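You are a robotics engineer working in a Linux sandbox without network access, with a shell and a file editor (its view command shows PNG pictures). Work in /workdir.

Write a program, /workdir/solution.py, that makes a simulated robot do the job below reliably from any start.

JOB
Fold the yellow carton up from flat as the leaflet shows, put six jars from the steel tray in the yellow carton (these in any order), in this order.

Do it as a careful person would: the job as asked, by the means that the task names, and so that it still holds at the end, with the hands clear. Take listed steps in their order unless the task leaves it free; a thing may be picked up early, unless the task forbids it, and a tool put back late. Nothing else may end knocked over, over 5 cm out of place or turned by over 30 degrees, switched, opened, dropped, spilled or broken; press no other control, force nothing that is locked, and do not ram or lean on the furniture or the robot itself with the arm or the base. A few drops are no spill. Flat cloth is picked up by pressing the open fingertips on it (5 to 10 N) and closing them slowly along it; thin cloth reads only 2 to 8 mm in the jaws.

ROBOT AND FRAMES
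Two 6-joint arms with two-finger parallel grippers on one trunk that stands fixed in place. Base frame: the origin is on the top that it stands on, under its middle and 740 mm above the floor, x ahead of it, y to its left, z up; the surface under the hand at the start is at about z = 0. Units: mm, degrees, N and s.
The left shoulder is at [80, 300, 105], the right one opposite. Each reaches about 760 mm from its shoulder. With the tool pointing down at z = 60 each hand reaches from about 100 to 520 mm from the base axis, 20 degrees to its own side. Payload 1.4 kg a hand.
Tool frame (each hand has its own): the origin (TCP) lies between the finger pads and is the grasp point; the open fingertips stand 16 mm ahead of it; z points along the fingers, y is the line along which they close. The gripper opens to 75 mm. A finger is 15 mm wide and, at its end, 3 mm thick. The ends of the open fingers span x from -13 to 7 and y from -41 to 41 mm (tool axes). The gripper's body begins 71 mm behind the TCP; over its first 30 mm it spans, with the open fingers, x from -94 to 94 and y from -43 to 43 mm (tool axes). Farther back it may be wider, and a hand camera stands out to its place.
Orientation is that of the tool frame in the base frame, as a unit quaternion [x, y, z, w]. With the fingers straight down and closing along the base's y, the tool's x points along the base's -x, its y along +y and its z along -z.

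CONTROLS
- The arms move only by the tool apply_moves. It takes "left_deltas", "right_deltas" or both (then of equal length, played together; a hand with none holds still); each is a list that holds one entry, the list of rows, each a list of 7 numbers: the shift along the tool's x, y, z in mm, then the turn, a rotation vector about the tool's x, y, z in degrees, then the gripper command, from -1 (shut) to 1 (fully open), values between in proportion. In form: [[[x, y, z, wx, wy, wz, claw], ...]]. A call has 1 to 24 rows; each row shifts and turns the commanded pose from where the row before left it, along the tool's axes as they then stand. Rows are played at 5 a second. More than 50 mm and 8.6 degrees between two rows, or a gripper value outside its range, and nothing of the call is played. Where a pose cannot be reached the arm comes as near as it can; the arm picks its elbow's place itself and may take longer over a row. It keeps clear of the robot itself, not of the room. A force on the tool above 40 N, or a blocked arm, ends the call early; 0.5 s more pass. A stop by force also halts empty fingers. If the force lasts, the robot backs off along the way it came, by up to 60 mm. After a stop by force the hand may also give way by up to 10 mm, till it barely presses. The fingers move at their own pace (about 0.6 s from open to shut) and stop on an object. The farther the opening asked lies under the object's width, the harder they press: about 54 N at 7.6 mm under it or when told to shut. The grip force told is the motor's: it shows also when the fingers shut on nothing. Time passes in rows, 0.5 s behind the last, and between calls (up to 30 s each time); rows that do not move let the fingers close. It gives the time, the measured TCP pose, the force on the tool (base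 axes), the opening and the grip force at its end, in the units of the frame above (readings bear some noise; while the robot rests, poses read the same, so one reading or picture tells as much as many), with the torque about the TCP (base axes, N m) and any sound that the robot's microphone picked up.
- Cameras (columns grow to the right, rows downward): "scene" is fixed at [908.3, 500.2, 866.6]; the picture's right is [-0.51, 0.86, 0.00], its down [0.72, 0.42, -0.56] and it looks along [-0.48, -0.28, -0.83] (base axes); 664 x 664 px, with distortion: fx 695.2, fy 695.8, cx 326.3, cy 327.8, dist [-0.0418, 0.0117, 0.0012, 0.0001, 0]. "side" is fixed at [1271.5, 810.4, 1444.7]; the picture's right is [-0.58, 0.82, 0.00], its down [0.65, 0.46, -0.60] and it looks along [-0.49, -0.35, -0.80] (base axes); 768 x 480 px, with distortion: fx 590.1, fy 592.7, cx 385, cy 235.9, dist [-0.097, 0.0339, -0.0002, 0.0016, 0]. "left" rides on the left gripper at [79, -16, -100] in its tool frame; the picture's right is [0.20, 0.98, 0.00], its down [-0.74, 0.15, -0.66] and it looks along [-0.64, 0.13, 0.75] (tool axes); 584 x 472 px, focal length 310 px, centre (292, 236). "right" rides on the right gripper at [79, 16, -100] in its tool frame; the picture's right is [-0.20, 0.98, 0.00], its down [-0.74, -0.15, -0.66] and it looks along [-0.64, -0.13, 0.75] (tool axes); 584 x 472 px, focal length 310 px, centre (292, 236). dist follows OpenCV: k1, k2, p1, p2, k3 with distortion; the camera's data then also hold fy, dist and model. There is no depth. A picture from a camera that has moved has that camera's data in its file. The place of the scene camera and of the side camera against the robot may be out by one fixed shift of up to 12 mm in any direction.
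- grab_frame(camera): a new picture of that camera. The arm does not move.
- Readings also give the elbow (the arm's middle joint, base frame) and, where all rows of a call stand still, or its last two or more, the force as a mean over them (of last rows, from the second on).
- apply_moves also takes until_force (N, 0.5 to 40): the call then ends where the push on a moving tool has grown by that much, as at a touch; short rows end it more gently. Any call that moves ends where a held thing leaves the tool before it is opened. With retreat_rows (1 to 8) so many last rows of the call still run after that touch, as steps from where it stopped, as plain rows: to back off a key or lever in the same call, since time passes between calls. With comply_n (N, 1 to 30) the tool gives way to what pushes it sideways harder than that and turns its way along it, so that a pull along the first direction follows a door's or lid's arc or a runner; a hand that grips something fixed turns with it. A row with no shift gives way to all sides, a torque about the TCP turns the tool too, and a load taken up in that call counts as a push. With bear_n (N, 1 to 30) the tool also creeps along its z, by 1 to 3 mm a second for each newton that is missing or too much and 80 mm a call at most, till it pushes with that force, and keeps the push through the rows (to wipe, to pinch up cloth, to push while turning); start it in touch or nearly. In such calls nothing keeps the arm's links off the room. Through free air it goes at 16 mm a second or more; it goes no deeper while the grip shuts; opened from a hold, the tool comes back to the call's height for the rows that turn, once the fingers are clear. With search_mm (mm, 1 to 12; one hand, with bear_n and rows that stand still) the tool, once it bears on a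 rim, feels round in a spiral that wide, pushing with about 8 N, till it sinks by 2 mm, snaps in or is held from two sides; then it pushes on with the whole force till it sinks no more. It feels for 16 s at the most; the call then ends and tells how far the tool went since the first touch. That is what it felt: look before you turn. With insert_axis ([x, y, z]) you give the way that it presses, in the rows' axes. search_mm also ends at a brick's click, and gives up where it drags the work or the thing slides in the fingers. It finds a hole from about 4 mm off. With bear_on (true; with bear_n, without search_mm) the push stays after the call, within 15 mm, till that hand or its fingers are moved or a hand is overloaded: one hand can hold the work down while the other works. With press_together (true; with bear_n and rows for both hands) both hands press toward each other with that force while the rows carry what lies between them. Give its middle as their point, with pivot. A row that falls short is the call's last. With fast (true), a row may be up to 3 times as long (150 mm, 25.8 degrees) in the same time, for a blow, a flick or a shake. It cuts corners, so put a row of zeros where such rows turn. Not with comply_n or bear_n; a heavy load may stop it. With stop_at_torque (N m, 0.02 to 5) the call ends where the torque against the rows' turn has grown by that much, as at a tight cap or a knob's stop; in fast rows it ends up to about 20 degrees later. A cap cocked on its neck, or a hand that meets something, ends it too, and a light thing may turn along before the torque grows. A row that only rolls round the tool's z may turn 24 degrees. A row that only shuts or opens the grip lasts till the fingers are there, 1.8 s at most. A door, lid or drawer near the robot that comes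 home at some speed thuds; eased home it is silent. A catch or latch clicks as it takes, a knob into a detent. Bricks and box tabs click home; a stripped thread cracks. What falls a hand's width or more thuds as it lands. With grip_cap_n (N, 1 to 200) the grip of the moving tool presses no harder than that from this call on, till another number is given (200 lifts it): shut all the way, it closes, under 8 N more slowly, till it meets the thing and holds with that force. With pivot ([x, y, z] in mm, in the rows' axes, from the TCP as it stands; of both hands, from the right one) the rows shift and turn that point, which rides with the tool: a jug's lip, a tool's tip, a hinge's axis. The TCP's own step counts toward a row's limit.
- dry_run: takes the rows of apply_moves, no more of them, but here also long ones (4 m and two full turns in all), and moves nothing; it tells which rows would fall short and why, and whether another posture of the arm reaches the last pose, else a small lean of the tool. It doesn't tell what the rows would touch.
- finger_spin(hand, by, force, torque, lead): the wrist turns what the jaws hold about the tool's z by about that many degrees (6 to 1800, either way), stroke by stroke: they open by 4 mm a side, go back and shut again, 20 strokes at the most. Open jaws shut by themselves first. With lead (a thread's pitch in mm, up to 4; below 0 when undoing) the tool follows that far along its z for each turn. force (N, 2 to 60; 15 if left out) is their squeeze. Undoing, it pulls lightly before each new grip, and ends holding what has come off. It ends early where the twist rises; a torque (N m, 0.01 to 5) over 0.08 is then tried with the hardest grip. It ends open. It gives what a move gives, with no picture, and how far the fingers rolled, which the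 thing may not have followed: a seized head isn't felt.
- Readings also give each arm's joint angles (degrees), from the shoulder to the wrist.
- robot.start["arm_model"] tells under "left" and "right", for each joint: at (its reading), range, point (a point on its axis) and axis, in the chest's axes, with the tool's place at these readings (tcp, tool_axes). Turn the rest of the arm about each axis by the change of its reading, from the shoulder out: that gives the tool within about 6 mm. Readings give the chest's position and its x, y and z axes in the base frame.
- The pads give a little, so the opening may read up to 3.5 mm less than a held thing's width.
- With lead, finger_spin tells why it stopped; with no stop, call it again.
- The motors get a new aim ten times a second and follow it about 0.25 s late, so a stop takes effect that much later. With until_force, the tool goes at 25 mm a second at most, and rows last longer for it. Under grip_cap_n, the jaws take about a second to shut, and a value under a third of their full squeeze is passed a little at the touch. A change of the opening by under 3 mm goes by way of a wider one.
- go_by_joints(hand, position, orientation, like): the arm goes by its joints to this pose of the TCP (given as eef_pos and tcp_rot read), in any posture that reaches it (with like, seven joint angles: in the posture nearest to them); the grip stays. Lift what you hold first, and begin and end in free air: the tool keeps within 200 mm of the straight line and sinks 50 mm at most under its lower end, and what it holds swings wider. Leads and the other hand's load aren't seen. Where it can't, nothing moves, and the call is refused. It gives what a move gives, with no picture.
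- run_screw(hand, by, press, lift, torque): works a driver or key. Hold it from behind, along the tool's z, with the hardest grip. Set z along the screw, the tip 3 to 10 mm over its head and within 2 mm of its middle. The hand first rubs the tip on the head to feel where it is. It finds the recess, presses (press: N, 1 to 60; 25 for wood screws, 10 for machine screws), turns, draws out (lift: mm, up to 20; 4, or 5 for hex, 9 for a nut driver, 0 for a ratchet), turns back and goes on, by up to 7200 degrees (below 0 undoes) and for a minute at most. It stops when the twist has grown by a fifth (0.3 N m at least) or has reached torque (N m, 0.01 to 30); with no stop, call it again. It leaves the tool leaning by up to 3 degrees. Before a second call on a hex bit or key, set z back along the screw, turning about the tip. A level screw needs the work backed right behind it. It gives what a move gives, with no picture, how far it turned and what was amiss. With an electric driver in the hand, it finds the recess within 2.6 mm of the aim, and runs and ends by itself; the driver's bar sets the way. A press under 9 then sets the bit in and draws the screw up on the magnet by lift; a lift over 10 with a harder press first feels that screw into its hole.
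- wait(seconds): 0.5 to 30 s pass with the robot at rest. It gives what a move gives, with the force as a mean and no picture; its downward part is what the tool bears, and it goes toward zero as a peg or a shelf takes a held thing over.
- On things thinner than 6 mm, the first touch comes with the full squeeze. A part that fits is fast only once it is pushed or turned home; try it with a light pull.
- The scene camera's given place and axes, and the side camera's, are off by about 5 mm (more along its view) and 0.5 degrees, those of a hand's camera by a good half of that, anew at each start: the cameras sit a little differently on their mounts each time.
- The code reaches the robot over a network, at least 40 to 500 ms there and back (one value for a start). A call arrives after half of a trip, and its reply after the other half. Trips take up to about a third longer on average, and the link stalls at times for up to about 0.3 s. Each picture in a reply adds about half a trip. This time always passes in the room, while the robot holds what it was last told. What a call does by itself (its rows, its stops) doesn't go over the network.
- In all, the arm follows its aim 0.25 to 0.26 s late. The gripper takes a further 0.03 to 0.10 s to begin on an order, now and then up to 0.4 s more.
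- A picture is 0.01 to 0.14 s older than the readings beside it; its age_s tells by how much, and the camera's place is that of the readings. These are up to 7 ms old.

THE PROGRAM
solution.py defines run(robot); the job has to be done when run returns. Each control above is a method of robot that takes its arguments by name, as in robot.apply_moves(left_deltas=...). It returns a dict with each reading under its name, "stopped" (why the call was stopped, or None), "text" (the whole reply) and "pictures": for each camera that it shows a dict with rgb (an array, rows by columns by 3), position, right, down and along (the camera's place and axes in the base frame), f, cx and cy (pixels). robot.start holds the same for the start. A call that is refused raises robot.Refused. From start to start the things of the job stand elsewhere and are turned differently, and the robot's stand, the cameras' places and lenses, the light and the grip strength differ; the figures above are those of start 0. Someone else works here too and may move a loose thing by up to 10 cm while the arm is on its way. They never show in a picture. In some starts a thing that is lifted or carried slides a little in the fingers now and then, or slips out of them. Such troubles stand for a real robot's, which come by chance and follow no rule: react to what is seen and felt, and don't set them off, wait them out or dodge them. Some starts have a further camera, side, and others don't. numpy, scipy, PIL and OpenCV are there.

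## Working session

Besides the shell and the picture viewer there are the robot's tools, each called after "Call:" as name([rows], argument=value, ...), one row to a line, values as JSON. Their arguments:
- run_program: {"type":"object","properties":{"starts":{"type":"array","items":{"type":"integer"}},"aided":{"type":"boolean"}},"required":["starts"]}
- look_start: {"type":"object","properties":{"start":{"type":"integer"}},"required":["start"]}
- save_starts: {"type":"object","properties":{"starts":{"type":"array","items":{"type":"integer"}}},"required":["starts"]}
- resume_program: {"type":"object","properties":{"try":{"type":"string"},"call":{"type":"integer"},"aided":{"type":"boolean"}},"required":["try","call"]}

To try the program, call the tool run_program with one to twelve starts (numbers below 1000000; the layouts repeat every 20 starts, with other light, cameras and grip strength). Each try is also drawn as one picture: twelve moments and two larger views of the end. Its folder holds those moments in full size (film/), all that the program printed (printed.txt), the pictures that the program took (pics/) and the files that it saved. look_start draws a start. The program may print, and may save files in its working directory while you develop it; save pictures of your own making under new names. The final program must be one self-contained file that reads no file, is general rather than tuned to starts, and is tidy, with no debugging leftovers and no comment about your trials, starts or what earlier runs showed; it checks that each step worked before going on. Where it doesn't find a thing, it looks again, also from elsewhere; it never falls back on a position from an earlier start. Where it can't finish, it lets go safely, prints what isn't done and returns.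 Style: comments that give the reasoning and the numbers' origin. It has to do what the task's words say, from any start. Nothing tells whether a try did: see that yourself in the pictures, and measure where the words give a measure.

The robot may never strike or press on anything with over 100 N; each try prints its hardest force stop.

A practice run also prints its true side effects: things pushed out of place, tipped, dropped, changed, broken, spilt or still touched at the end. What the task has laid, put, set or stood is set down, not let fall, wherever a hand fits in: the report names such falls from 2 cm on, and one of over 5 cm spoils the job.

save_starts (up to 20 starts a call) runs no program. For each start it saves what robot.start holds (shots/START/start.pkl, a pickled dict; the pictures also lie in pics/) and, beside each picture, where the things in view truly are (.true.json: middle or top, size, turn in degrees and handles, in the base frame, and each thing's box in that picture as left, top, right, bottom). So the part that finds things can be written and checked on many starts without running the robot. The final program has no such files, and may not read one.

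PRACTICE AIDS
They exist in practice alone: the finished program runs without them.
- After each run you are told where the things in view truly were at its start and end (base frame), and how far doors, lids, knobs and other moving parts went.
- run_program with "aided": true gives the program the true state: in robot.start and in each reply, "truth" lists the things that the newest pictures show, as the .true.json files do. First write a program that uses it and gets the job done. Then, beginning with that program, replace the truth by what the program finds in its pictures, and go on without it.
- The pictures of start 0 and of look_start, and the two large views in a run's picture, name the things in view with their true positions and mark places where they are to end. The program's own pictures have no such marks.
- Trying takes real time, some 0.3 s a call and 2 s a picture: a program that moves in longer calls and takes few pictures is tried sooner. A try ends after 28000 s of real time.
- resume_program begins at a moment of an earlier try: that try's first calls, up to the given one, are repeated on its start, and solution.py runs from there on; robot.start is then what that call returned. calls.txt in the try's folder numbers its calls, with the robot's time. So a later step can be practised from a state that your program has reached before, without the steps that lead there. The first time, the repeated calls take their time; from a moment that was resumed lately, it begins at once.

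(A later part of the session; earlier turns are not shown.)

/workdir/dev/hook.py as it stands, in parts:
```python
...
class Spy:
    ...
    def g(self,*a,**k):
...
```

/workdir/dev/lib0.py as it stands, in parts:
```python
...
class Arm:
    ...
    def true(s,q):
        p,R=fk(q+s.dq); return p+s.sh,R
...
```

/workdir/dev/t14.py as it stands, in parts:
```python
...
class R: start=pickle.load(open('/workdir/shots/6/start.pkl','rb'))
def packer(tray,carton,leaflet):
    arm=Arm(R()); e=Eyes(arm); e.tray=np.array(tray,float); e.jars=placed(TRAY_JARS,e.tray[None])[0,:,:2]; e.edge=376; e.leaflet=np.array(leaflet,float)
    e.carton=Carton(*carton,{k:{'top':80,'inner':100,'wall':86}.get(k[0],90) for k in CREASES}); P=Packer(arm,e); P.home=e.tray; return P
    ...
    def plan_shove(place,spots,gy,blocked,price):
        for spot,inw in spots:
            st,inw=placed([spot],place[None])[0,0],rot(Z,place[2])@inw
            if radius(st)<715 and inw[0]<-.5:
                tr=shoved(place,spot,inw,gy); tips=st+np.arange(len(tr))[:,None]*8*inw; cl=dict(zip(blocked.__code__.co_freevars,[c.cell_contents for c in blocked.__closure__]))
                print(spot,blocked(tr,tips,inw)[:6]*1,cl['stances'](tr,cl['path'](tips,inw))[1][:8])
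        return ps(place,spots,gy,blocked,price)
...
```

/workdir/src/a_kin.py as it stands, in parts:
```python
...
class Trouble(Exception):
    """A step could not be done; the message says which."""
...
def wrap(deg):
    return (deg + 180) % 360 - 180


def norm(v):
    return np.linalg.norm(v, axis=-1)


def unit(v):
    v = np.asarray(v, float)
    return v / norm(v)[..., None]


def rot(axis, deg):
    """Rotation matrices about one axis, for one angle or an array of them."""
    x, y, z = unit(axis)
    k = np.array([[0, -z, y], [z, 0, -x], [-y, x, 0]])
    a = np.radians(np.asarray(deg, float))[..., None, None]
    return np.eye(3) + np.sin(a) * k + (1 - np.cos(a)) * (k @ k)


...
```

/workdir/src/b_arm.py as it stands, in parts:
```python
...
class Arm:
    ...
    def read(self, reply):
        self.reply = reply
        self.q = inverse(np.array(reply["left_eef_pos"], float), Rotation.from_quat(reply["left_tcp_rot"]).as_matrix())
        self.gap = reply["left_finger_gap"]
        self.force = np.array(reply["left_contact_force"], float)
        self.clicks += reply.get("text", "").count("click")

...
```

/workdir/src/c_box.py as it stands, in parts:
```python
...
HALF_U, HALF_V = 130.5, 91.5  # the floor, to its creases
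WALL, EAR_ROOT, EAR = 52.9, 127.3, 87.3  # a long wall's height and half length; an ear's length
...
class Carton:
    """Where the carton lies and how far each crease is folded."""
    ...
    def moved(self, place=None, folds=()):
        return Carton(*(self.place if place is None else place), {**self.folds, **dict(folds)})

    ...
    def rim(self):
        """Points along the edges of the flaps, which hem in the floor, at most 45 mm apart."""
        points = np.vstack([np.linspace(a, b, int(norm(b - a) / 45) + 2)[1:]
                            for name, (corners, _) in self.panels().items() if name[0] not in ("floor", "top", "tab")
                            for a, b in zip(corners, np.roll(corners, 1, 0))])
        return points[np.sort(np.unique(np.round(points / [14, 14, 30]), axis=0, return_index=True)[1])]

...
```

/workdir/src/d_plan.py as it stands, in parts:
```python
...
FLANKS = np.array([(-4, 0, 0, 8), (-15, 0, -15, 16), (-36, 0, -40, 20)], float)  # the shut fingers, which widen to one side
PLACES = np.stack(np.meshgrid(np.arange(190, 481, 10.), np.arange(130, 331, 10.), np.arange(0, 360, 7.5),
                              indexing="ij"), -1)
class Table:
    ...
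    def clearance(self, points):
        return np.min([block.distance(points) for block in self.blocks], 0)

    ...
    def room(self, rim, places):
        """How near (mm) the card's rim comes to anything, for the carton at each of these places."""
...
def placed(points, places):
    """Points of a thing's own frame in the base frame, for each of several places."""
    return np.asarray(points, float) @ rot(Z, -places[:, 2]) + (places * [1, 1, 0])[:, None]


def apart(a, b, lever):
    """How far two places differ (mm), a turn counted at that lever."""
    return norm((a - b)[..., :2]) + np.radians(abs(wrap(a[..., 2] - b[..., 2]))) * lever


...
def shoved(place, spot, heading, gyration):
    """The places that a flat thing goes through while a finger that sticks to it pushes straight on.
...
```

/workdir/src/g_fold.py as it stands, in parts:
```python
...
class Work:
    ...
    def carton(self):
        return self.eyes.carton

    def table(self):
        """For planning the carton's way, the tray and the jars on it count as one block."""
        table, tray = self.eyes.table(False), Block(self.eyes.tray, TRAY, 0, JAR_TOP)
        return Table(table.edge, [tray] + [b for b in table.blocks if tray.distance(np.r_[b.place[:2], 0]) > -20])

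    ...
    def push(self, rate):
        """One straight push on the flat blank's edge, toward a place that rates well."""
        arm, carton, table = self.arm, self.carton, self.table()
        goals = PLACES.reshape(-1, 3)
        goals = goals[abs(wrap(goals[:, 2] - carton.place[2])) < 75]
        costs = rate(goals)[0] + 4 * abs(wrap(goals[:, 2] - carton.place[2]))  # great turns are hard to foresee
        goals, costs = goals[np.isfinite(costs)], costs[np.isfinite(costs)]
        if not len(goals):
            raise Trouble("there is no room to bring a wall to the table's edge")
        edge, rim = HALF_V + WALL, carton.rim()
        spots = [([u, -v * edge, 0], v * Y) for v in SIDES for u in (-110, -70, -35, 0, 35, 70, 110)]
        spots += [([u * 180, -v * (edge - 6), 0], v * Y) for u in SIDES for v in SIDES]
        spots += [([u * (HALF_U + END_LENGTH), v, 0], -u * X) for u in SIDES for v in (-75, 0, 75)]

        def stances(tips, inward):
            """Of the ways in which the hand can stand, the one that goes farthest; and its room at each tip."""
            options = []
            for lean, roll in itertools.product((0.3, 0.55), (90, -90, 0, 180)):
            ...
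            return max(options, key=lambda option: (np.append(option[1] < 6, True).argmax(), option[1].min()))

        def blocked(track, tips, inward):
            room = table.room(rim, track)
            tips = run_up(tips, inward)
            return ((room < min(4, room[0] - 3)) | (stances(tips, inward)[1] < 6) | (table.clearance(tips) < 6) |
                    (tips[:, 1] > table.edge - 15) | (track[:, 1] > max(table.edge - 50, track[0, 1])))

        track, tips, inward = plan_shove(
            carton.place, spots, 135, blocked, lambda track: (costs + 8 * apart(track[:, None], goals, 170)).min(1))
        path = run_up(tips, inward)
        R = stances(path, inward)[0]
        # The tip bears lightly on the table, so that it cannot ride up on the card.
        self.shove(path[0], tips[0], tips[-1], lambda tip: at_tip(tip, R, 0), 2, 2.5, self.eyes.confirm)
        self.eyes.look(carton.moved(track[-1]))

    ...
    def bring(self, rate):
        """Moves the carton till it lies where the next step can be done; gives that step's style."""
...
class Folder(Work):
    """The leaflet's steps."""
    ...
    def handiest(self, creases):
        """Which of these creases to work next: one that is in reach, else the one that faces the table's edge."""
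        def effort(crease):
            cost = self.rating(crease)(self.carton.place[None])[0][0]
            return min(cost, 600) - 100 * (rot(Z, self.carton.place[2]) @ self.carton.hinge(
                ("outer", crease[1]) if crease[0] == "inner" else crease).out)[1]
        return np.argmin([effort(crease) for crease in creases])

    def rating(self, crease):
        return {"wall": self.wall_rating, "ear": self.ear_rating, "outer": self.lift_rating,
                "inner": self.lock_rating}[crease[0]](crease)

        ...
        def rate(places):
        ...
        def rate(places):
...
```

```bash
cd /workdir && ./F 26 219 252 130; ls runs/032_start37/pics | tail -4
```

```text
 219 see [347,213,270] sh0.99 j6 moved[0,0,0] 0.4s err[2,-1,0] jars [381,135][3,-1] [295,139][2,1] [378,217][3,1] [377,292][4,0] [
 tray [608,124,79] packed 6
>> return_tray @219 cpu72
 220 see [347,213,270] sh0.99 j5 moved[0,0,0] 0.4s err[2,-1,0] jars [295,139][2,1] [377,217][3,0] [377,292][3,0] [297,218][4,2] [2
221 500s go [119,392,140] e[1,1,0] f[0,0,0] g74.3 [346,217,-90]
 222 see [347,213,270] sh1.00 j6 moved[0,0,0] 0.4s err[2,-1,0] jars [377,292][3,0] [379,137][2,0] [296,217][2,1] [377,218][3,1] [2
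 tray [613,119,79] packed 6
 shove [514,95,4] [650,142,4]
223 510s shove [384,361,186] e[0,2,-2] f[-5,0,-4] g0.3 [346,217,-90]
224 514s shove [488,101,133] e[0,1,0] f[-5,5,-4] g0.3 [346,217,-90]
226 520s shove [609,140,19] e[-5,-6,6] f[-12,3,2] g0.3 [346,217,-90]
227 521s shove [627,143,24] e[-12,-13,13] f[4,-2,1] g0.3 [346,217,-90]  STOP 3 F40
228 523s shove [620,144,126] e[-2,3,-12] f[1,0,-2] g0.3 [346,217,-90] 
 229 see [347,213,270] sh1.00 j5 moved[0,0,0] 0.4s err[2,-1,0] jars [379,139][1,2] [377,292][3,0] [297,218][4,2] [296,140][4,2] [2
230 529s go [173,436,166] e[0,1,5] f[3,1,-1] g74.8 [346,217,-90] 
231 531s go [118,393,143] e[0,1,3] f[1,0,0] g74.8 [346,217,-90] 
 232 see [347,213,270] sh1.00 j6 moved[0,0,0] 0.4s err[2,-1,0] jars [377,292][3,0] [380,137][2,0] [296,217][2,1] [295,139][2,1] [3
 tray [748,125,78] packed 6
>> return_tray @232 cpu79
 233 see [347,213,270] sh1.00 j6 moved[0,0,0] 0.4s err[2,-1,0] jars [377,292][4,0] [380,137][2,0] [296,217][2,1] [295,139][2,1] [3
 tray [748,125,78] packed 6
 shove [707,271,4] [722,341,4]
234 541s shove [692,263,128] e[-1,3,-1] f[-10,2,-1] g0.0 [346,217,-90] 
236 545s shove [712,332,18] e[23,-15,48] f[-6,-2,6] g0.0 [346,217,-90] 
237 546s shove [713,336,19] e[23,-15,49] f[2,-3,5] g0.0 [346,217,-90] 
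238 548s shove [711,332,125] e[-1,1,-8] f[7,0,0] g0.0 [346,217,-90] 
 239 see [347,213,270] sh0.94 j3 moved[0,0,0] 0.4s err[2,-1,0] jars [297,140][4,2] [380,135][2,-2] [293,293][2,1]
240 554s go [119,393,146] e[2,2,6] f[0,1,1] g74.9 [346,217,-90] 
 241 see [347,213,270] sh1.00 j6 moved[0,0,0] 0.4s err[2,-1,0] jars [377,292][4,0] [379,137][2,0] [296,217][2,1] [295,139][2,1] [3
 tray [751,189,72] packed 6
>> return_tray @241 cpu83
 242 see [347,213,270] sh1.00 j6 moved[0,0,0] 0.4s err[2,-1,0] jars [377,292][3,0] [380,137][2,0] [296,217][2,1] [295,139][2,1] [3
 tray [751,189,72] packed 6
 shove [627,107,4] [667,106,4]
243 564s shove [437,396,178] e[-3,1,0] f[-3,-1,0] g0.0 [346,217,-90] 
244 567s shove [596,120,132] e[0,3,0] f[-10,5,-3] g0.0 [346,217,-90] 
246 570s shove [606,118,25] e[-48,4,16] f[1,0,0] g0.0 [346,217,-90]  STOP 11 F40
247 572s shove [601,118,130] e[0,0,-9] f[-1,1,-2] g0.0 [346,217,-90] 
 248 see [347,213,270] sh0.99 j6 moved[0,0,0] 0.4s err[2,-1,0] jars [296,139][4,1] [379,139][1,2] [377,292][4,0] [297,218][4,2] [3
 tray [754,189,72] packed 6
>> return_tray @248 cpu88
 249 see [347,213,270] sh0.99 j6 moved[0,0,0] 0.4s err[2,-1,0] jars [296,139][4,1] [379,139][1,2] [377,292][3,0] [297,218][4,2] [3
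 tray [754,189,72] packed 6
 shove [630,107,4] [670,105,4]
250 577s shove [599,119,129] e[0,1,-3] f[-2,0,0] g0.0 [346,217,-90] 
252 581s shove [628,110,21] e[-29,-4,12] f[0,0,0] g0.0 [346,217,-90]  STOP 16 F40
316_scene.json
316_scene.png
318_scene.json
318_scene.png
```

```bash
cd /workdir && grep -n -B2 -A1 "passed its limit" runs/032_start{37,47}/log.txt | cut -c1-200; cat dev/hook.py
```

```text
runs/032_start37/log.txt-360-  shove [542,187,4] [638,180,4]
runs/032_start37/log.txt-361-291 627s shove [515,191,132] e[-1,1,-2] f[-5,1,-2] g0.0 | [353,214,-105] w+86 e++90 e-+90 o-90 t-81 i-98
runs/032_start37/log.txt:362:293 632s shove [584,180,25] e[-51,-2,5] f[0,-1,0] g0.0 | [353,214,-105] w+86 e++90 e-+90 o-90 t-81 i-98 stops so far: 1, the hardest at 40 N stopped in row 21 (left hand):
runs/032_start37/log.txt-363-294 634s shove [578,181,132] e[-1,0,-8] f[-8,3,-4] g0.0 | [353,214,-105] w+86 e++90 e-+90 o-90 t-81 i-98 stops so far: 1, the hardest at 40 N
--
runs/032_start47/log.txt-283-243 592s shove [460,65,134] e[1,1,0] f[-9,6,-4] g0.1 | [331,224,-90] w+86 e++90 e+-90 o+90 t+79 i+100
runs/032_start47/log.txt-284-245 598s shove [583,83,20] e[-8,-10,7] f[-7,2,4] g0.1 | [331,224,-90] w+86 e++90 e+-90 o+90 t+79 i+100
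runs/032_start47/log.txt:285:246 599s shove [600,85,22] e[-18,-14,10] f[3,-2,0] g0.1 | [331,224,-90] w+86 e++90 e+-90 o+90 t+79 i+100 stops so far: 1, the hardest at 40 N stopped in row 3 (left hand):
runs/032_start47/log.txt-286-247 602s shove [596,86,126] e[2,2,-10] f[-6,3,-3] g0.1 | [331,224,-90] w+86 e++90 e+-90 o+90 t+79 i+100 stops so far: 1, the hardest at 40 N
--
runs/032_start47/log.txt-292-  shove [614,91,4] [655,117,4]
runs/032_start47/log.txt-293-250 608s shove [585,95,132] e[2,2,0] f[7,-5,3] g0.1 | [331,224,-90] w+86 e++90 e+-90 o+90 t+79 i+100 stops so far: 1, the hardest at 40 N
runs/032_start47/log.txt:294:252 613s shove [632,118,21] e[-10,-19,13] f[0,0,-1] g0.1 | [331,224,-90] w+86 e++90 e-+90 o+90 t+79 i+100 stops so far: 2, the hardest at 40 N stopped in row 17 (left hand
runs/032_start47/log.txt-295-253 615s shove [631,118,126] e[2,3,-9] f[-2,1,-3] g0.1 | [331,224,-90] w+86 e++90 e-+90 o+90 t+79 i+100 stops so far: 2, the hardest at 40 N


# ======== dev hooks
import pickle, os, time, traceback, sys
np.set_printoptions(precision=1, suppress=True, linewidth=200)
T0=time.time(); LOG=None; H={}; cv2.setNumThreads(1)
def log(*a):
    global LOG
    if LOG is None: LOG=open('log.txt','a')
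    print(*a,file=LOG,flush=True)
NAMES={'front wall':('wall',1),'back wall':('wall',-1)}
for _n,_u in (('left',1),('right',-1)):
    NAMES.update({f'{_n} front ear':('ear',_u,1),f'{_n} back ear':('ear',_u,-1),f'{_n} outer wall':('outer',_u),f'{_n} wall top':('top',_u),f'{_n} inner wall':('inner',_u)})
def short(k): return k[0][0]+''.join('+' if x>0 else '-' for x in k[1:])
def fstr(f): return ' '.join(f'{short(k)}{f[k]:.0f}' for k in CREASES if k in f and abs(f[k])>2.5)
def ii(v): return str(np.round(v).astype(int).tolist()).replace(' ','')
def truth_of(things):
    T={t['name'].replace('yellow carton','').strip():t for t in things or []}
    if '' not in T: return None
    return np.array([*T['']['centre'][:2],wrap(T['']['yaw']-180.)]),{NAMES[k]:t['now'] for k,t in T.items() if k in NAMES},T['']['centre'][2],T['']['tilt']
def tstr(t): return f"| {ii(t[0])}"+(f' z{t[2]:.0f}' if t[2]>2.5 else '')+(f' T{t[3]}' if t[3] else '')+' '+fstr(t[1]) if t else ''
def dump(name,o):
    with open(name,'ab') as fh: pickle.dump(o,fh)
def estate():
    e=H.get('eyes'); d={k:v for k,v in vars(e).items() if k not in('arm','view','carton')} if e else {}
    if e and hasattr(e,'carton'): d['carton']=(e.carton.place,e.carton.folds)
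    return d
class Spy:
    def __init__(s,r): s.r=r; s.start=r.start; s.n=0; s.last=r.start; s.Refused=getattr(r,'Refused',ZeroDivisionError); s.prev=None
    def __getattr__(s,name):
        def f(**k):
            a=H['arm']; st=dict(n=s.n,aim_q=s.prev,zero=a.zero,shift=a.shift,eyes=estate(),locked=set(getattr(H.get('folder'),'clicked',())),home=getattr(H.get('packer'),'home',None))
            dump('state.pkl',st)
            o=getattr(s.r,name)(**k); s.n+=1; s.last=o
            if name=='grab_frame':
                if 'pictures' in o:
                    p=dict(o['pictures'][k['camera']]); p['rgb']=cv2.imencode('.jpg',p['rgb'][:,:,::-1],[1,97,cv2.IMWRITE_JPEG_SAMPLING_FACTOR,cv2.IMWRITE_JPEG_SAMPLING_FACTOR_444])[1]
                    dump('shots.pkl',dict(st,cam=k['camera'],n=s.n,pic=p,q=a.q,gap=a.gap,truth=o.get('truth')))
            else:
                c=a.clicks; a.read(o); a.clicks=c; s.prev=(a.aim_q,a.aim_gap) if not o['stopped'] else (a.q,a.aim_gap)
                fr=[x for x in traceback.extract_stack()[:-1] if x.name not in('play','wait','f','<module>','<lambda>','g')]
                extra=[l[:110] for l in o['text'].split('\n') if l and not l.startswith(('left_','right_','chest','clock','left joints allow','right joints allow'))]
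                if H.get('end') and o.get('truth'): log(s.n,section(a,o),*[x[-60:] for x in extra if 'so far' not in x]); return o
                log(s.n,f"{o['clock']:.0f}s",fr[-1].name,ii(a.now.p),'e'+ii(a.now.p-a.aim.p),'f'+ii(a.force),f'g{a.gap}',tstr(truth_of(o.get('truth'))),*extra)
            return o
        return f
def section(a,o):
    t=truth_of(o['truth']); side=H['end']; old=H.setdefault('tf',{}); old.update(t[1]); c=Carton(*(t[0]+H['off']),{**dict.fromkeys(CREASES,0.),**old})
    for k in end_creases(side): c.folds[k]=float(old.get(k,0))
    Rz=rot(Z,c.place[2]); loc=lambda p:(p-[*c.place[:2],0])@Rz; h=c.hinge(('outer',side)); inn=c.hinge(('inner',side)); out,up=inn.flap(c.folds['inner',side])
    w=a.now; ax=-(Rz.T@w.R[:,2]); lean=angle(ax[2],ax@h.out); sg=np.sign((Rz.T@w.R[:,1])@h.flap(lean)[1])
    tips=[loc(w.p+w.R@[0,f*sg*a.gap/2,TIP])-[0,0,t[2]-1.5] for f in(-1,1)]
    p0=H.setdefault('p0',c.place.copy()); e=Rz.T@(w.p-a.aim.p)
    S=' '.join(f"{n}(r{(p-inn.point)@out:.0f} n{-(p-inn.point)@up:.0f})" for n,p in zip('AB',tips))
    return f"o{c.folds['outer',side]:.0f} t{c.folds['top',side]:.0f} i{c.folds['inner',side]:.0f} L{lean:.0f} g{a.gap:.0f}/{o['left_grasp_force']:.0f} {S} Ax{-(tips[0]-h.point)@h.out:.0f} z{tips[0][2]:.0f} e[{-e@h.out:.0f},{e[2]:.0f}] in{-(Rz.T@np.r_[(c.place-p0)[:2],0])@h.out:.0f}"+(f' T{t[3]}' if t[3] else '')
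def wrapm(cls,name,after=None,before=None):
    f=getattr(cls,name)
    def g(self,*a,**k):
        if before: before(self,*a)
        t=time.process_time()
        try: r=f(self,*a,**k)
        except Trouble as e:
            if not getattr(e,'seen',0): log('  TROUBLE',name,e); e.seen=1
            raise
        if after: after(self,r,time.process_time()-t,*a)
        return r
    setattr(cls,name,g)
def _match(e,r,dt,guess,creases=(),more=()):
    c,sh=r; o=H['spy'].last; t=truth_of(o.get('truth')); d=''
    if t:
        off=c.place-t[0]; off[2]=wrap(off[2]); off=off-H.get('off',0)
        d='err'+ii(off)+' '+' '.join(f'{short(k)}:{c.folds[k]-v:.0f}' for k,v in t[1].items() if abs(c.folds[k]-v)>5)
        J=np.array([x['centre'][:2] for x in o['truth'] if x['name']=='jar'])
        if 'packer' in H and len(J) and len(e.jars): d+=' jars '+' '.join(ii(j)+ii(j-J[norm(J-j).argmin()]-H.get('off',np.zeros(3))[:2]) for j in e.jars)+str([(x['centre'],x['tilt']) for x in o['truth'] if x['name']=='jar' and x['tilt']>3] or '')
    log(f'  {H["spy"].n} see',ii(c.place),fstr(c.folds) if creases else '',f'sh{sh:.2f} j{len(e.jars)} moved{ii(c.place-guess.place)} {dt:.1f}s',d)
def _survey(e,r,dt):
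    t=truth_of(H['spy'].last.get('truth')) or truth_of(H['spy'].start.get('truth'))
    if t: H['off']=e.off=(e.carton.place-t[0])*[1,1,0]
    log('SURVEY',e.carton.place,'off',H.get('off'),'zero',e.arm.zero,e.arm.shift,e.errors,'edge',round(e.edge),'leaf',e.leaflet,'tray',e.tray,len(e.jars),f'{dt:.1f}s')
wrapm(Eyes,'match',_match); wrapm(Eyes,'survey',_survey)
for _c,_ns in ((Folder,'raise_wall fold_ear lift_end lock_end'),(Work,'push carry'),(Packer,'draw_tray return_tray move_jar')):
    for _n in _ns.split(): wrapm(_c,_n,before=lambda s,*a,_n=_n: log('>>',_n,*[short(x) if isinstance(x,tuple) else ii(x) if isinstance(x,np.ndarray) and x.ndim==1 else '' for x in a],f'@{H["spy"].n} cpu{time.process_time():.0f}'))
wrapm(Work,'bring',lambda s,r,dt,*a: log('  style',r,'cost',a[0](s.carton.place[None])[0].round()))
wrapm(Packer,'take_stock',lambda s,r,dt,*a: log('  tray',ii(s.eyes.tray),'packed',len(s.packed())))
wrapm(Packer,'plan_jar',lambda s,r,dt,*a: log('  plan tilt',round(np.degrees(np.arccos(-r[0].R[2,2]))),'slot',ii(r[2].p),'top',round(r[1][-1].p[2]),f'{dt:.1f}s'))
wrapm(Work,'shove',before=lambda s,*a: log('  shove',ii(a[1]),ii(a[2])))
def _sec(s,side,*a): H['end']=side; H.pop('p0',None); H['tf']={}
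def _unsec(*a): H['end']=None
wrapm(Folder,'roll_end',before=_sec); wrapm(Work,'let_go',before=_unsec); wrapm(Arm,'withdraw',before=_unsec)
def load_all(name):
    L=[]
    with open(name,'rb') as fh:
        try:
            while 1: L.append(pickle.load(fh))
        except EOFError: return L
def run(robot):
    spy=H['spy']=Spy(robot); arm=H['arm']=Arm(spy); eyes=H['eyes']=Eyes(arm); spy.prev=(arm.aim_q,arm.aim_gap)
    try:
        folder=H['folder']=Folder(arm,eyes)
        if spy.start['clock']>0:
            RESUME=H['resume']=min(RESUMES,key=lambda r:abs(spy.start['clock']-[float(l.split()[1]) for l in open(f'/workdir/runs/{r[0]}/calls.txt') if l.split()[0]==str(r[1])][0]))
            h=[h for h in load_all(f'/workdir/runs/{RESUME[0]}/state.pkl') if h['n']==RESUME[1]][0]
            spy.n=h['n']; spy.prev=(arm.aim_q,arm.aim_gap)=h['aim_q']; arm.zero,arm.shift=h['zero'],h['shift']; vars(eyes).update(h['eyes']); eyes.carton=Carton(*eyes.carton[0],eyes.carton[1])
            folder.clicked=h['locked']|globals().get('LOCKED',set()); H['off']=getattr(eyes,'off',np.zeros(3)); log('resumed',RESUME,ii(arm.now.p-arm.aim.p))
            globals().get('first',lambda *a:0)(arm,eyes,folder)
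        else: eyes.survey()
        folder.fold(); log('FOLDED')
        H['packer']=Packer(arm,eyes); H['packer'].pack(); log('DONE')
    except Exception as e:
        log('FAIL',[(x.name,x.lineno) for x in traceback.extract_tb(e.__traceback__)[1:] if x.name not in('g','<lambda>')],repr(e))
    log('real',round(time.time()-T0),'cpu',round(time.process_time()))
```

```bash
cd /workdir && cat dev/t13.py; python3 dev/t13.py 032_start26 2>&1 | tail -22; grep -n "SURVEY" runs/032_start26/log.txt | cut -c1-400; ./F 26 252 280 130 | grep -v see
```

```text
import pickle,sys,glob,numpy as np
def load_all(name):
    L=[]
    with open(name,'rb') as fh:
        try:
            while 1: L.append(pickle.load(fh))
        except EOFError: return L
for d in sorted(sum([glob.glob(f'/workdir/runs/{r}*') for r in sys.argv[1:]],[])):
    last=None; o=[]
    for s in load_all(d+'/shots.pkl'):
        t=[x for x in s['truth'] or [] if 'tray' in x['name']]
        if t:
            c=(*t[0]['centre'],round(t[0]['yaw'])%180)
            if last is None or np.abs(np.array(c)-last).max()>3: o.append(f"{s['n']}:{[round(v) for v in c]}".replace(' ','')); last=np.array(c); T=t[0]
    print(d.split('/')[-1],*o)
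print(T)
032_start26 163:[780,206,7,172] 168:[606,128,7,170] 229:[742,136,7,168] 239:[742,194,7,162] 254:[757,193,7,166]
{'name': 'steel tray', 'centre': [757.0, 193.0, 7.0], 'size': [190.0, 280.0, 14.0], 'yaw': -14.0, 'tilt': 0, 'foot_top_z': [0.0, 14.0]}
10:SURVEY [346.5 208.   20.8] off [-0.5 -3.  -0. ] zero [-0.4 -1.1  0.8 -1.2 -2.3 -1.7] [-0.1  0.2 -1.2] {'left': array([ 3.4, -1.1, -2.1, -0.4,  0.1, -0. ]), 'scene': array([-6.8,  6.9,  1.6,  0. ,  0.3, -0. ])} edge 373 leaf [ 485.6 -114.1   -7.4] tray [781.8 200.5  81. ] 6 6.7s
252 581s shove [628,110,21] e[-29,-4,12] f[0,0,0] g0.0 [346,217,-90]  STOP 16 F40
253 583s shove [623,111,124] e[-1,1,-11] f[-9,5,-4] g0.0 [346,217,-90] 
255 589s go [258,459,173] e[1,0,0] f[1,0,-1] g74.9 [346,217,-90] 
256 593s go [120,391,140] e[2,-1,0] f[3,-1,2] g74.9 [346,217,-90] 
 tray [766,186,74] packed 6
DONE
real 1115 cpu 93
```

```bash
cd /workdir && grep -E "SURVEY|shove \[.*\] \[|see|TROUBLE" runs/032_start20/log.txt | cut -c1-150 | head -24; grep -E "SURVEY|  shove \[|see|TROUBLE|>>" runs/031_start0/log.txt | cut -c1-330 | head -14; cat dev/t15.py | head -60
```

```text
  18 see [292,212,22]  sh0.97 j6 moved[0,0,0] 0.4s err[-2,1,0] 
SURVEY [292.3 212.2  22.4] off [-1.7  1.2  0. ] zero [-0.1 -0.5 -0.1  0.1  0.7 -0.7] [ 0.1 -0.  -1.2] {'left': array([ 4.5,  0.7,  0.4, -0.4,  0.1, -0
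  shove [511,153,0] [522,232,0]
  20 see [292,212,22]  sh0.96 j6 moved[0,0,0] 0.2s err[0,0,0] 
  23 see [283,237,33]  sh0.99 j6 moved[-11,4,-5] 0.2s err[0,0,1] 
  shove [509,218,0] [508,242,0]
  25 see [283,237,33]  sh1.00 j6 moved[0,0,0] 0.3s err[0,0,1] 
  29 see [278,247,37]  sh0.97 j6 moved[-3,3,0] 0.2s err[0,1,1] 
  shove [393,152,0] [383,165,0]
  31 see [278,247,37]  sh0.99 j6 moved[0,0,0] 0.3s err[0,1,1] 
  35 see [265,262,38]  sh1.00 j6 moved[-3,4,1] 0.2s err[0,0,0] 
  shove [268,81,0] [258,93,0]
  37 see [265,262,38]  sh1.00 j6 moved[0,0,0] 0.2s err[0,0,0] 
  41 see [261,275,36]  sh1.00 j6 moved[0,1,-1] 0.3s err[0,0,1] 
  shove [488,267,0] [479,280,0]
  43 see [261,276,35]  sh1.00 j6 moved[0,0,0] 0.4s err[0,1,0] 
  47 see [251,282,39]  sh0.99 j6 moved[-1,3,1] 0.3s err[-1,0,0] 
  shove [256,101,0] [246,113,0]
  49 see [252,282,39]  sh1.00 j6 moved[0,0,0] 0.4s err[-1,0,0] 
  53 see [248,296,36]  sh1.00 j6 moved[0,1,-1] 0.4s err[0,0,0] 
  shove [475,290,0] [466,303,0]
  55 see [248,296,36]  sh1.00 j6 moved[0,0,0] 0.4s err[-1,0,0] 
  59 see [238,303,39]  sh1.00 j6 moved[0,3,1] 0.4s err[0,1,0] 
  TROUBLE bring the carton could not be brought into place
  18 see [295,211,22]  sh0.98 j6 moved[0,0,0] 0.3s err[1,0,0] 
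SURVEY [295.3 211.3  22.3] off [1.3 0.3 0. ] zero [-0.  -0.4  0.  -0.2  0.5 -0.2] [ 0.1  0.1 -0.2] {'left': array([ 2.4, -2.2, -1.6, -0.5, -0.1, -0.2]), 'scene': array([-2.3,  1. ,  8.1,  0.5,  0.1, -0.2])} edge 378 leaf [ 339.8 -102.4    2.3] tray [731.4 205.9  96. ] 6 6.3s
>> raise_wall w+ @18 cpu8
>> push  @18 cpu9
  shove [285,51,0] [213,147,0]
  20 see [295,211,22]  sh0.99 j6 moved[0,0,0] 0.2s err[0,0,0] 
  24 see [275,300,6]  sh1.00 j6 moved[1,4,2] 0.3s err[0,1,0] 
>> push  @24 cpu12
  shove [220,149,0] [218,165,0]
  26 see [275,300,6]  sh1.00 j6 moved[0,0,0] 0.3s err[0,1,0] 
  30 see [279,317,4]  sh0.98 j6 moved[1,3,0] 0.3s err[-1,1,0] 
  32 see [279,317,4]  sh0.98 j6 moved[0,0,0] 0.3s err[-1,1,0] 
  38 see [275,313,4] w+80 sh0.98 j6 moved[-3,-5,0] 0.3s err[0,-1,0] e-+:17
>> raise_wall w- @38 cpu17
# tray planning alone, all layouts: t15.py LAYOUTS NOISE
exec(open('/workdir/dev/t14.py').read().split("if __name__")[0])
if os.environ.get('X'): exec(open(os.environ['X']).read())
import json,time
def one(job):
    st,seed=job; rng=np.random.default_rng(st+100*seed); N=float(sys.argv[2])
    T=sum([json.load(open(f'/workdir/shots/{st}/pics/000_{c}.true.json'))['things'] for c in ('scene','side')],[])
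    J=np.unique([t['centre'][:2] for t in T if t['name']=='jar'],axis=0); l=[t for t in T if t['name']=='leaflet'][0]
    c,size,a=cv2.minAreaRect(J.astype('f4')); home=np.r_[c,(a+90*(size[0]<size[1]))%180]+N*rng.normal(size=3)*[1,1,.3]
    P=packer(home,[350,230,-90],[*l['centre'][:2],wrap(l['yaw']-180)]); e=P.eyes
    pl=PLACES.reshape(-1,3); pl=pl[abs(wrap(pl[:,2]+90))<30]; cost=P.loading_rating(pl)[0]
    here=np.array([355,220,-90.])+rng.normal(size=3)*[12,12,2]
    if P.loading_rating(here[None])[0][0]>500: here=pl[(cost+apart(pl,here,85)+np.maximum(0,30-P.table().room(P.carton.rim(),pl))**2*.3).argmin()]
    e.carton=e.carton.moved(here); o=[]; st0={}
    ps=globals()['plan_shove']
    def p2(*a): r=ps(*a); st0['t']=r[0]; st0['tips']=r[1]; return r
    def shove(*a):
        on=Block(e.tray,TRAY).distance(np.c_[e.jars,np.zeros(len(e.jars))])<0; new=st0['t'][-1]+N*rng.normal(size=3)*[1,1,.6]
        e.jars[on]=placed(np.c_[e.jars[on]-e.tray[:2],np.zeros(on.sum())]@rot(Z,e.tray[2]),new[None])[0,:,:2]; st0['new']=new
    def stock(tray=False):
        if 'new' in st0: e.tray=st0.pop('new'); o.append(str(np.round(e.tray).astype(int).tolist()).replace(' ',''))
    P.shove,P.take_stock=shove,stock; globals()['plan_shove']=p2; ok=1
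    try:
        for k in range(6):
            if radius(e.jars).max()<=EASY_REACH+15: break
            P.draw_tray(e.jars)
        else: ok=0
        o.append('|'); e.jars=e.carton.world(SLOTS)[:,:2]
        for k in range(6):
            if P.astray(e.tray)<1: break
            P.return_tray()
        else: ok=0
    except Trouble as t: ok=0; o.append('!')
    globals()['plan_shove']=ps
    return st,seed,ok,len(o)-1,np.round(here).tolist(),np.round(home).tolist(),' '.join(o)
import multiprocessing as mp; t=time.time()
R_=mp.Pool(2).map(one,[(s,k) for s in eval('np.r_['+sys.argv[1]+']') for k in range(int(os.environ.get('SEEDS',1)))],1)
print('ok',sum(r[2] for r in R_),'/',len(R_),'shoves',np.bincount([r[3] for r in R_]),f'{time.time()-t:.0f}s')
for r in R_:
    if not r[2] or r[3]>int(os.environ.get('MANY',3)): print(*r)
```

```bash
cd /workdir && cat dev/t14.py | head -30; cat src/c_box.py | head -50; grep SURVEY runs/032_start20/log.txt | sed 's/.*edge/edge/'; for r in runs/031* runs/032*; do echo $r $(grep -c '>> push' $r/log.txt) $(grep -c '>> carry' $r/log.txt); done
```

```text
# tray plans for given scenes
import os,glob,sys; os.environ['OPENBLAS_NUM_THREADS']='1'
import pickle
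for f in sorted(glob.glob('/workdir/src/[a-y]_*.py')): exec(compile(open(f).read(),f,'exec'))
np.set_printoptions(precision=0,suppress=True,linewidth=200)
class R: start=pickle.load(open('/workdir/shots/6/start.pkl','rb'))
def packer(tray,carton,leaflet):
    arm=Arm(R()); e=Eyes(arm); e.tray=np.array(tray,float); e.jars=placed(TRAY_JARS,e.tray[None])[0,:,:2]; e.edge=376; e.leaflet=np.array(leaflet,float)
    e.carton=Carton(*carton,{k:{'top':80,'inner':100,'wall':86}.get(k[0],90) for k in CREASES}); P=Packer(arm,e); P.home=e.tray; return P
if __name__=='__main__':
    P=packer([780,208,81],[350,236,268],[493,-107,-6]); ps=plan_shove
    def plan_shove(place,spots,gy,blocked,price):
        for spot,inw in spots:
            st,inw=placed([spot],place[None])[0,0],rot(Z,place[2])@inw
            if radius(st)<715 and inw[0]<-.5:
                tr=shoved(place,spot,inw,gy); tips=st+np.arange(len(tr))[:,None]*8*inw; cl=dict(zip(blocked.__code__.co_freevars,[c.cell_contents for c in blocked.__closure__]))
                print(spot,blocked(tr,tips,inw)[:6]*1,cl['stances'](tr,cl['path'](tips,inw))[1][:8])
        return ps(place,spots,gy,blocked,price)
    P.draw_tray(P.eyes.jars)
# ---------------------------------------------------------------- the carton
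# Its frame: origin under the floor's middle, u along the long side, v across, z up.
# The blank's measures (mm) are read off pictures of it lying flat.

CARD = 3
HALF_U, HALF_V = 130.5, 91.5  # the floor, to its creases
WALL, EAR_ROOT, EAR = 52.9, 127.3, 87.3  # a long wall's height and half length; an ear's length
OUTER, TOP, INNER = 53.5, 7, 50.6  # an end: outer wall, the strip on top, inner wall without its tabs
SIDES = (1, -1)
# Each panel's outline: along its crease, and away from it.
OUTLINES = {
    "wall": [(-EAR_ROOT, 0), (EAR_ROOT, 0), (EAR_ROOT, WALL), (-EAR_ROOT, WALL)],
    "ear": [(2.9, 0), (50.5, 0), (46.5, 63), (35.5, EAR), (2.9, EAR)],
    "outer": [(-92.7, 0), (92.7, 0), (92.7, OUTER), (-92.7, OUTER)],
    "top": [(-90, 0), (90, 0), (90, TOP), (-90, TOP)],
    "inner": [(-89, 0), (89, 0), (86.5, INNER), (-86.5, INNER)],
}
TAB = [(32, INNER), (65, INNER), (65, INNER + 3), (32, INNER + 3)]
CREASES = ([("wall", v) for v in SIDES] + [("ear", u, v) for u in SIDES for v in SIDES] +
           [(name, u) for u in SIDES for name in ("outer", "top", "inner")])


class Hinge:
    """A crease in the carton's frame: a point on it, its direction, and the way the unfolded flap
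    points (out) and folds to (up)."""

    def __init__(self, point, along, out, up):
        self.point, self.along, self.out, self.up = np.array(point, float), along, out, up

    def flap(self, deg):
        """The flap's direction and its inner face's normal when folded by deg."""
        return self.out * cos(deg) + self.up * sin(deg), self.up * cos(deg) - self.out * sin(deg)

    def next(self, deg, length):
        """The parallel crease at the far side of the flap."""
        out, up = self.flap(deg)
        return Hinge(self.point + length * out, self.along, out, up)

    def grip(self, deg, radius, place, sign, pitch, gap=0):
        """Fingers astride the flap, their tips `radius` from the crease and `place` along it.
        They may lean along the crease by pitch; sign tells which finger is inside."""
        out, up = self.flap(deg)
        R = tool(self.along * sin(pitch) - out * cos(pitch), sign * up)
        return at_tip(self.point + place * self.along + radius * out, R, gap)


class Carton:
    """Where the carton lies and how far each crease is folded."""

    def __init__(self, x, y, yaw, folds=None):
edge 378 leaf [ 340.8 -101.     2.9] tray [727.9 208.4  96. ] 6 6.2s
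runs/031_start0 2 8
runs/031_start13 1 7
runs/031_start14 1 8
runs/031_start15 1 6
runs/031_start19 1 6
runs/031_start3 2 7
runs/031_start4 1 7
runs/031_start8 1 6
runs/032_start20 16 0
runs/032_start21 1 7
runs/032_start26 1 6
runs/032_start29 1 7
runs/032_start35 1 7
runs/032_start36 1 7
runs/032_start37 1 7
runs/032_start38 1 7
runs/032_start42 1 7
runs/032_start47 1 6
```

```bash
cd /workdir && cat > dev/t17.py <<'EOF'
# blank pushes alone, all layouts: t17.py LAYOUTS NOISE
exec(open('/workdir/dev/t14.py').read().split("if __name__")[0])
if os.environ.get('X'): exec(open(os.environ['X']).read())
import json,time
def one(job):
    st,seed=job; rng=np.random.default_rng(st+100*seed); N=float(sys.argv[2])
    T=sum([json.load(open(f'/workdir/shots/{st}/pics/000_{c}.true.json'))['things'] for c in ('scene','side')],[])
    J=np.unique([t['centre'][:2] for t in T if t['name']=='jar'],axis=0); l=[t for t in T if t['name']=='leaflet'][0]; b=[t for t in T if t['name']=='yellow carton'][0]
    c,size,a=cv2.minAreaRect(J.astype('f4')); home=np.r_[c,(a+90*(size[0]<size[1]))%180]+N*rng.normal(size=3)*[1,1,.3]
    P=packer(home,[350,230,-90],np.array([*l['centre'][:2],wrap(l['yaw']-180)])+N*rng.normal(size=3)*[2,.5,.2]); e=P.eyes; e.edge=376+rng.normal()*N*.6
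    e.carton=Carton(*(np.array([*b['centre'][:2],wrap(b['yaw']-180)])+N*rng.normal(size=3)*[.6,.6,.1])); F=Folder(P.arm,e); P.arm.zero=rng.normal(size=6)*[.3,.7,.7,1.5,1.5,1.5]
    fm=lambda p:str(np.round(p).astype(int).tolist()).replace(' ','')
    o=[fm(e.carton.place)]
    def look(g,*a):
        d=g.place-e.carton.place; s=min(1,norm(d[:2])/50+.4)
        e.carton=g.moved(g.place+s*N*rng.normal(size=3)*[1,1,.6]+[0,0,-.2*d[2]*rng.random()]+3*np.r_[unit(d[:2]),0]); o.append(fm(e.carton.place))
    F.shove,e.look=lambda *a:0,look; ok=0
    walls=[('wall',1),('wall',-1)]; w=walls[F.handiest(walls)]
    try: F.bring(F.rating(w)); ok=1
    except Trouble as t: o.append('!')
    return st,seed,ok,len(o)-1,short(w),int(min(9999,F.rating(w)(e.carton.place[None])[0][0])),' '.join(o)
short=lambda k:k[0][0]+'+-'[k[1]<0]
import multiprocessing as mp; t=time.time()
R_=mp.Pool(2).map(one,[(s,k) for s in eval('np.r_['+sys.argv[1]+']') for k in range(int(os.environ.get('SEEDS',1)))],1)
print('ok',sum(r[2] for r in R_),'/',len(R_),'pushes',np.bincount([r[3] for r in R_]),f'{time.time()-t:.0f}s')
for r in R_:
    if not r[2] or r[3]>int(os.environ.get('MANY',2)): print(*r)
EOF
SEEDS=8 MANY=0 python3 dev/t17.py 0 3; SEEDS=3 python3 dev/t17.py 1:20 3
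```

```text
ok 7 / 8 pushes [0 0 3 1 1 0 2 0 1] 74s
0 0 1 2 w+ 479 [296,210,22] [273,296,5] [270,317,1]
0 1 1 6 w+ 983 [295,212,22] [306,295,16] [308,309,15] [313,324,15] [295,324,14] [252,318,7] [236,317,5]
0 2 1 4 w+ 785 [291,210,22] [303,287,16] [307,305,13] [306,323,13] [250,318,4]
0 3 1 6 w+ 1146 [293,211,22] [299,287,17] [301,303,14] [307,328,12] [254,324,6] [240,322,4] [230,322,1]
0 4 1 2 w+ 461 [291,209,22] [307,293,13] [315,317,8]
0 5 1 3 w+ 686 [295,209,22] [300,286,14] [301,323,11] [254,320,4]
0 6 0 8 w+ 9999 [297,213,22] [307,290,14] [307,323,10] [256,327,2] [235,326,5] [223,328,2] [202,329,1] [183,333,1] !
0 7 1 2 w+ 499 [296,211,22] [305,278,13] [311,312,7]
ok 55 / 57 pushes [ 0 49  6  0  0  0  0  0  2] 186s
11 1 0 8 w+ 9999 [291,154,8] [291,240,33] [286,249,35] [272,256,37] [270,270,36] [258,277,39] [250,292,39] [244,307,38] !
11 2 0 8 w+ 9999 [292,151,8] [294,237,35] [284,244,37] [279,261,36] [269,267,38] [264,280,36] [252,285,37] [234,300,37] !
```

```bash
cd /workdir && cat > dev/t18.py <<'EOF'
exec(open('/workdir/dev/t14.py').read().split("if __name__")[0])
P=packer([728,208,96],[350,230,-90],[340.8,-101,2.9]); e=P.eyes; e.edge=378; e.carton=Carton(292,212,22); F=Folder(P.arm,e)
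pl=PLACES.reshape(-1,3); c=F.rating(('wall',1))(pl)[0].reshape(PLACES.shape[:3])
for k in list(range(-5,9)):
    ck=c[:,:,k]; m=np.argwhere(ck<900)
    print(wrap(PLACES[0,0,k,2]),len(m),*[f'{PLACES[i,j,k,0]:.0f},{PLACES[i,j,k,1]:.0f}:{ck[i,j]:.0f}' for i,j in sorted(m.tolist(),key=lambda a:ck[a[0],a[1]])[:9]])
EOF
python3 dev/t18.py
```

```text
-37.5 0
-30.0 0
-22.5 21 280,280:655 290,280:671 320,260:676 330,260:689 300,280:694 270,280:702 340,260:708 360,250:735 310,280:737
-15.0 82 320,280:270 330,280:270 340,280:270 350,280:270 310,280:270 360,270:288 350,270:291 320,290:296 310,290:297
-7.5 105 310,280:241 320,280:241 300,280:242 330,280:242 360,270:243 350,270:254 360,280:256 280,280:263 270,280:263
0.0 67 360,280:188 370,280:209 370,270:216 320,280:226 330,280:226 340,280:226 350,280:226 310,290:247 320,290:247
7.5 51 370,280:146 370,270:153 370,290:184 340,280:184 350,280:184 360,280:184 340,290:200 350,290:200 360,290:200
15.0 30 350,290:188 360,290:188 360,300:188 350,300:190 350,280:190 360,280:190 360,270:207 350,270:230 360,260:239
22.5 16 360,290:231 350,330:274 350,320:275 360,300:275 350,310:285 360,330:293 350,300:332 360,310:344 370,330:345
30.0 20 360,260:245 350,250:247 360,250:253 360,270:298 350,240:311 360,330:313 360,240:363 350,260:379 360,320:390
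37.5 45 340,250:166 350,250:166 350,260:174 330,250:182 360,280:184 360,250:187 360,260:203 340,260:208 360,290:213
45.0 67 370,290:173 340,260:181 370,300:189 350,270:198 340,270:202 350,260:213 360,270:218 390,320:221 360,290:222
52.5 41 370,320:331 360,310:346 340,280:353 340,290:365 350,290:384 350,300:390 330,270:394 360,320:399 370,310:410
60.0 9 340,310:615 330,290:632 350,320:670 340,300:674 330,300:702 350,310:763 330,310:795 350,330:817 360,330:849
```

```bash
cd /workdir; grep -n "friction" dev/phys.py | cut -c1-220 | head
```

```text
19:        return f'<body name="{n}" pos="{S(h.point-parent)}"><joint name="{n}" axis="{S(np.cross(h.out,h.up),1)}" damping="{.0002 if k[0]=="ear" else .001}" armature="4e-5" frictionloss="{.0005 if k[0]=="ear" else .002
29:        fx=f'contype="0" conaffinity="4" priority="2" solimp=".99 .99 .001" friction="{P["muf"]} 0 0"'
33:    J=lambda i,ax:f'<joint name="j{i}" axis="{ax}" armature="{.03 if i<3 else .003}" damping="{P.get("d1",5) if i<3 else P.get("d2",1.5)}" frictionloss="{P["fr"]*(.5 if i<3 else .06)}"/>'
39:<default><geom solref=".004 1" solimp=".997 .997 .001"/><default class="card"><geom density="{P['rho']}" friction="{P['muc']} 0 0" contype="5" conaffinity="1"/></default></default>
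40:<asset>{''.join(assets)}</asset><worldbody><geom type="box" pos=".4 -.124 -.02" size=".6 .5 .02" contype="4" conaffinity="2" priority="1" friction="{P['mut']} 0 0"/>{armx}
```

```bash
cd /workdir && python3 - <<'EOF'
import re
p='src/g_fold.py'; s=open(p).read()
s=s.replace('''        track, tips, inward = plan_shove(
            carton.place, spots, 135, blocked, lambda track: (costs + 8 * apart(track[:, None], goals, 170)).min(1))
''','''        def to_come(track):
            """The cost of the best goal from each place. The hand gets neither behind the end that faces the robot
            nor behind a wall that overhangs, so that the blank only moves away from these by slanting pushes."""
            along, across, _ = np.moveaxis((goals - track[:, None]) * [1, 1, 0] @ rot(Z, track[:, 2]), -1, 0)
            against = np.maximum(0, along - 0.3 * np.maximum(0, across)) + np.maximum(0, -across)
            return (costs + 8 * apart(track[:, None], goals, 170) + 30 * against).min(1)

        track, tips, inward = plan_shove(carton.place, spots, 135, blocked, to_come)
''')
open(p,'w').write(s)
EOF
SEEDS=8 MANY=0 python3 dev/t17.py 0,11 3
```

```text
ok 12 / 16 pushes [0 2 8 0 3 0 0 0 3] 93s
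0 0 1 4 w+ 732 [296,210,22] [314,318,12] [309,334,9] [297,333,7] [246,322,0]
0 1 0 8 w+ 1423 [295,212,22] [311,322,13] [296,317,11] [260,312,7] [247,311,5] [251,329,4] [235,329,1] [219,325,0] !
0 2 0 8 w+ 9999 [291,210,22] [310,321,12] [297,319,9] [265,317,9] [250,313,9] [232,312,5] [230,321,7] [231,325,10] !
0 3 1 2 w+ 643 [293,211,22] [306,321,13] [268,316,5]
0 4 1 4 w+ 644 [291,209,22] [313,321,9] [274,303,5] [254,307,4] [255,321,1]
0 5 1 2 w+ 641 [295,209,22] [307,321,10] [263,319,5]
0 6 1 2 w+ 640 [297,213,22] [275,296,6] [271,311,4]
0 7 1 2 w+ 537 [296,211,22] [274,285,3] [281,302,3]
11 0 1 2 w+ 368 [290,156,7] [265,278,-1] [271,308,0]
11 1 1 2 w+ 427 [291,154,8] [245,240,-3] [255,312,-9]
11 2 0 4 w+ 9999 [292,151,8] [298,246,39] [286,308,30] [278,324,28] !
11 3 0 8 w+ 2448 [289,156,8] [259,273,0] [256,307,2] [260,328,0] [241,327,2] [227,327,0] [215,328,-2] [199,325,-3] !
11 4 1 2 w+ 604 [286,157,8] [260,279,4] [260,309,2]
11 5 1 1 w+ 403 [290,157,8] [255,299,-5]
11 6 1 1 w+ 368 [290,157,8] [293,301,-2]
11 7 1 2 w+ 499 [291,156,8] [260,299,1] [263,317,-3]
```

```bash
cd /workdir && python3 - <<'EOF'
import re
p='src/g_fold.py'; s=open(p).read()
a=s.index('        goals = PLACES.reshape(-1, 3)\n'); b=s.index('        edge, rim = HALF_V + WALL, carton.rim()')
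s=s[:a]+'''        costs = np.minimum(rate(PLACES.reshape(-1, 3))[0], 1500).reshape(PLACES.shape[:3])
        if costs.min() == 1500:
            raise Trouble("there is no room to bring a wall to the table's edge")
        # A push is only good to some millimetres and degrees, so a place counts together with its neighbours.
        costs = ndimage.gaussian_filter(costs, 0.7) + 8 * ndimage.distance_transform_edt(costs == 1500, (10, 10, 22))
'''+s[b:]
a=s.index('        def to_come(track):'); b=s.index('        track, tips, inward = plan_shove(carton.place, spots, 135')
s=s[:a]+'''        def cost(places):
            cells = (np.concatenate([places[..., :2], wrap(places[..., 2:])], -1) - PLACES[0, 0, 0]) / (10, 10, 7.5)
            return ndimage.map_coordinates(costs, np.moveaxis(cells, -1, 0), order=1, cval=4000)

        moves = np.array([[shoved(np.zeros(3), np.array(spot, float), rot(Z, slant) @ inward, 135)[2::2]
                           for slant in (-30, 0, 30)] for spot, inward in spots])

        def to_come(track):
            """The cost of each place, or of the best that a second push makes of it, from where the hand has plenty of room."""
            tips = placed([spot for spot, _ in spots], track)
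            free = (table.clearance(tips) > 50) & (tips[..., 0] > 220) & (tips[..., 1] < table.edge - 30)
            ends = placed(moves.reshape(-1, 3), track) + (track * Z)[:, None]
            later = np.where(free, cost(ends).reshape(*free.shape, -1).min(2), np.inf).min(1)
            return np.minimum(cost(track), later + 200)

'''+s[b:]
open(p,'w').write(s)
p='src/d_plan.py'; s=open(p).read()
s=s.replace("np.arange(0, 360, 7.5),","np.arange(-180, 180, 7.5),")
open(p,'w').write(s)
EOF
grep -n "PLACES" src/*.py | cut -c1-140; SEEDS=8 MANY=0 python3 dev/t17.py 0,11 3
```

```text
src/d_plan.py:27:PLACES = np.stack(np.meshgrid(np.arange(190, 481, 10.), np.arange(130, 331, 10.), np.arange(-180, 180, 7.5),
src/d_plan.py:105:    places = PLACES.reshape(-1, 3)
src/d_plan.py:110:    index = np.full(PLACES.shape[:3], -1, np.int32)
src/g_fold.py:247:        costs = np.minimum(rate(PLACES.reshape(-1, 3))[0], 1500).reshape(PLACES.shape[:3])
src/g_fold.py:275:            cells = (np.concatenate([places[..., :2], wrap(places[..., 2:])], -1) - PLACES[0, 0, 0]) / (10, 10, 7.5)
ok 15 / 16 pushes [ 0  0 12  3  0  0  0  0  1] 85s
0 0 1 2 w+ 494 [296,210,22] [296,268,14] [279,320,-1]
0 1 0 8 w+ 1255 [295,212,22] [294,266,16] [283,272,17] [284,279,22] [280,289,19] [257,283,16] [248,322,8] [225,319,4] !
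0 2 1 3 w+ 501 [291,210,22] [292,259,16] [295,275,12] [278,319,5]
0 3 1 3 w+ 755 [293,211,22] [289,259,16] [293,277,14] [280,323,4]
0 4 1 3 w+ 491 [291,209,22] [302,265,16] [300,272,13] [283,317,1]
0 5 1 2 w+ 452 [295,209,22] [290,264,13] [269,314,0]
0 6 1 2 w+ 406 [297,213,22] [296,262,14] [272,311,0]
0 7 1 2 w+ 353 [296,211,22] [295,250,13] [277,301,-3]
11 0 1 2 w+ 322 [290,156,7] [280,204,5] [299,299,-6]
11 1 1 2 w+ 300 [291,154,8] [270,204,3] [288,296,-9]
11 2 1 2 w+ 368 [292,151,8] [253,208,10] [268,306,0]
11 3 1 2 w+ 341 [289,156,8] [276,199,6] [294,304,-5]
11 4 1 2 w+ 428 [286,157,8] [282,199,12] [288,312,0]
11 5 1 2 w+ 329 [290,157,8] [275,203,3] [300,301,-4]
11 6 1 2 w+ 327 [290,157,8] [290,202,5] [308,300,-8]
11 7 1 2 w+ 314 [291,156,8] [279,210,8] [280,298,-9]
```

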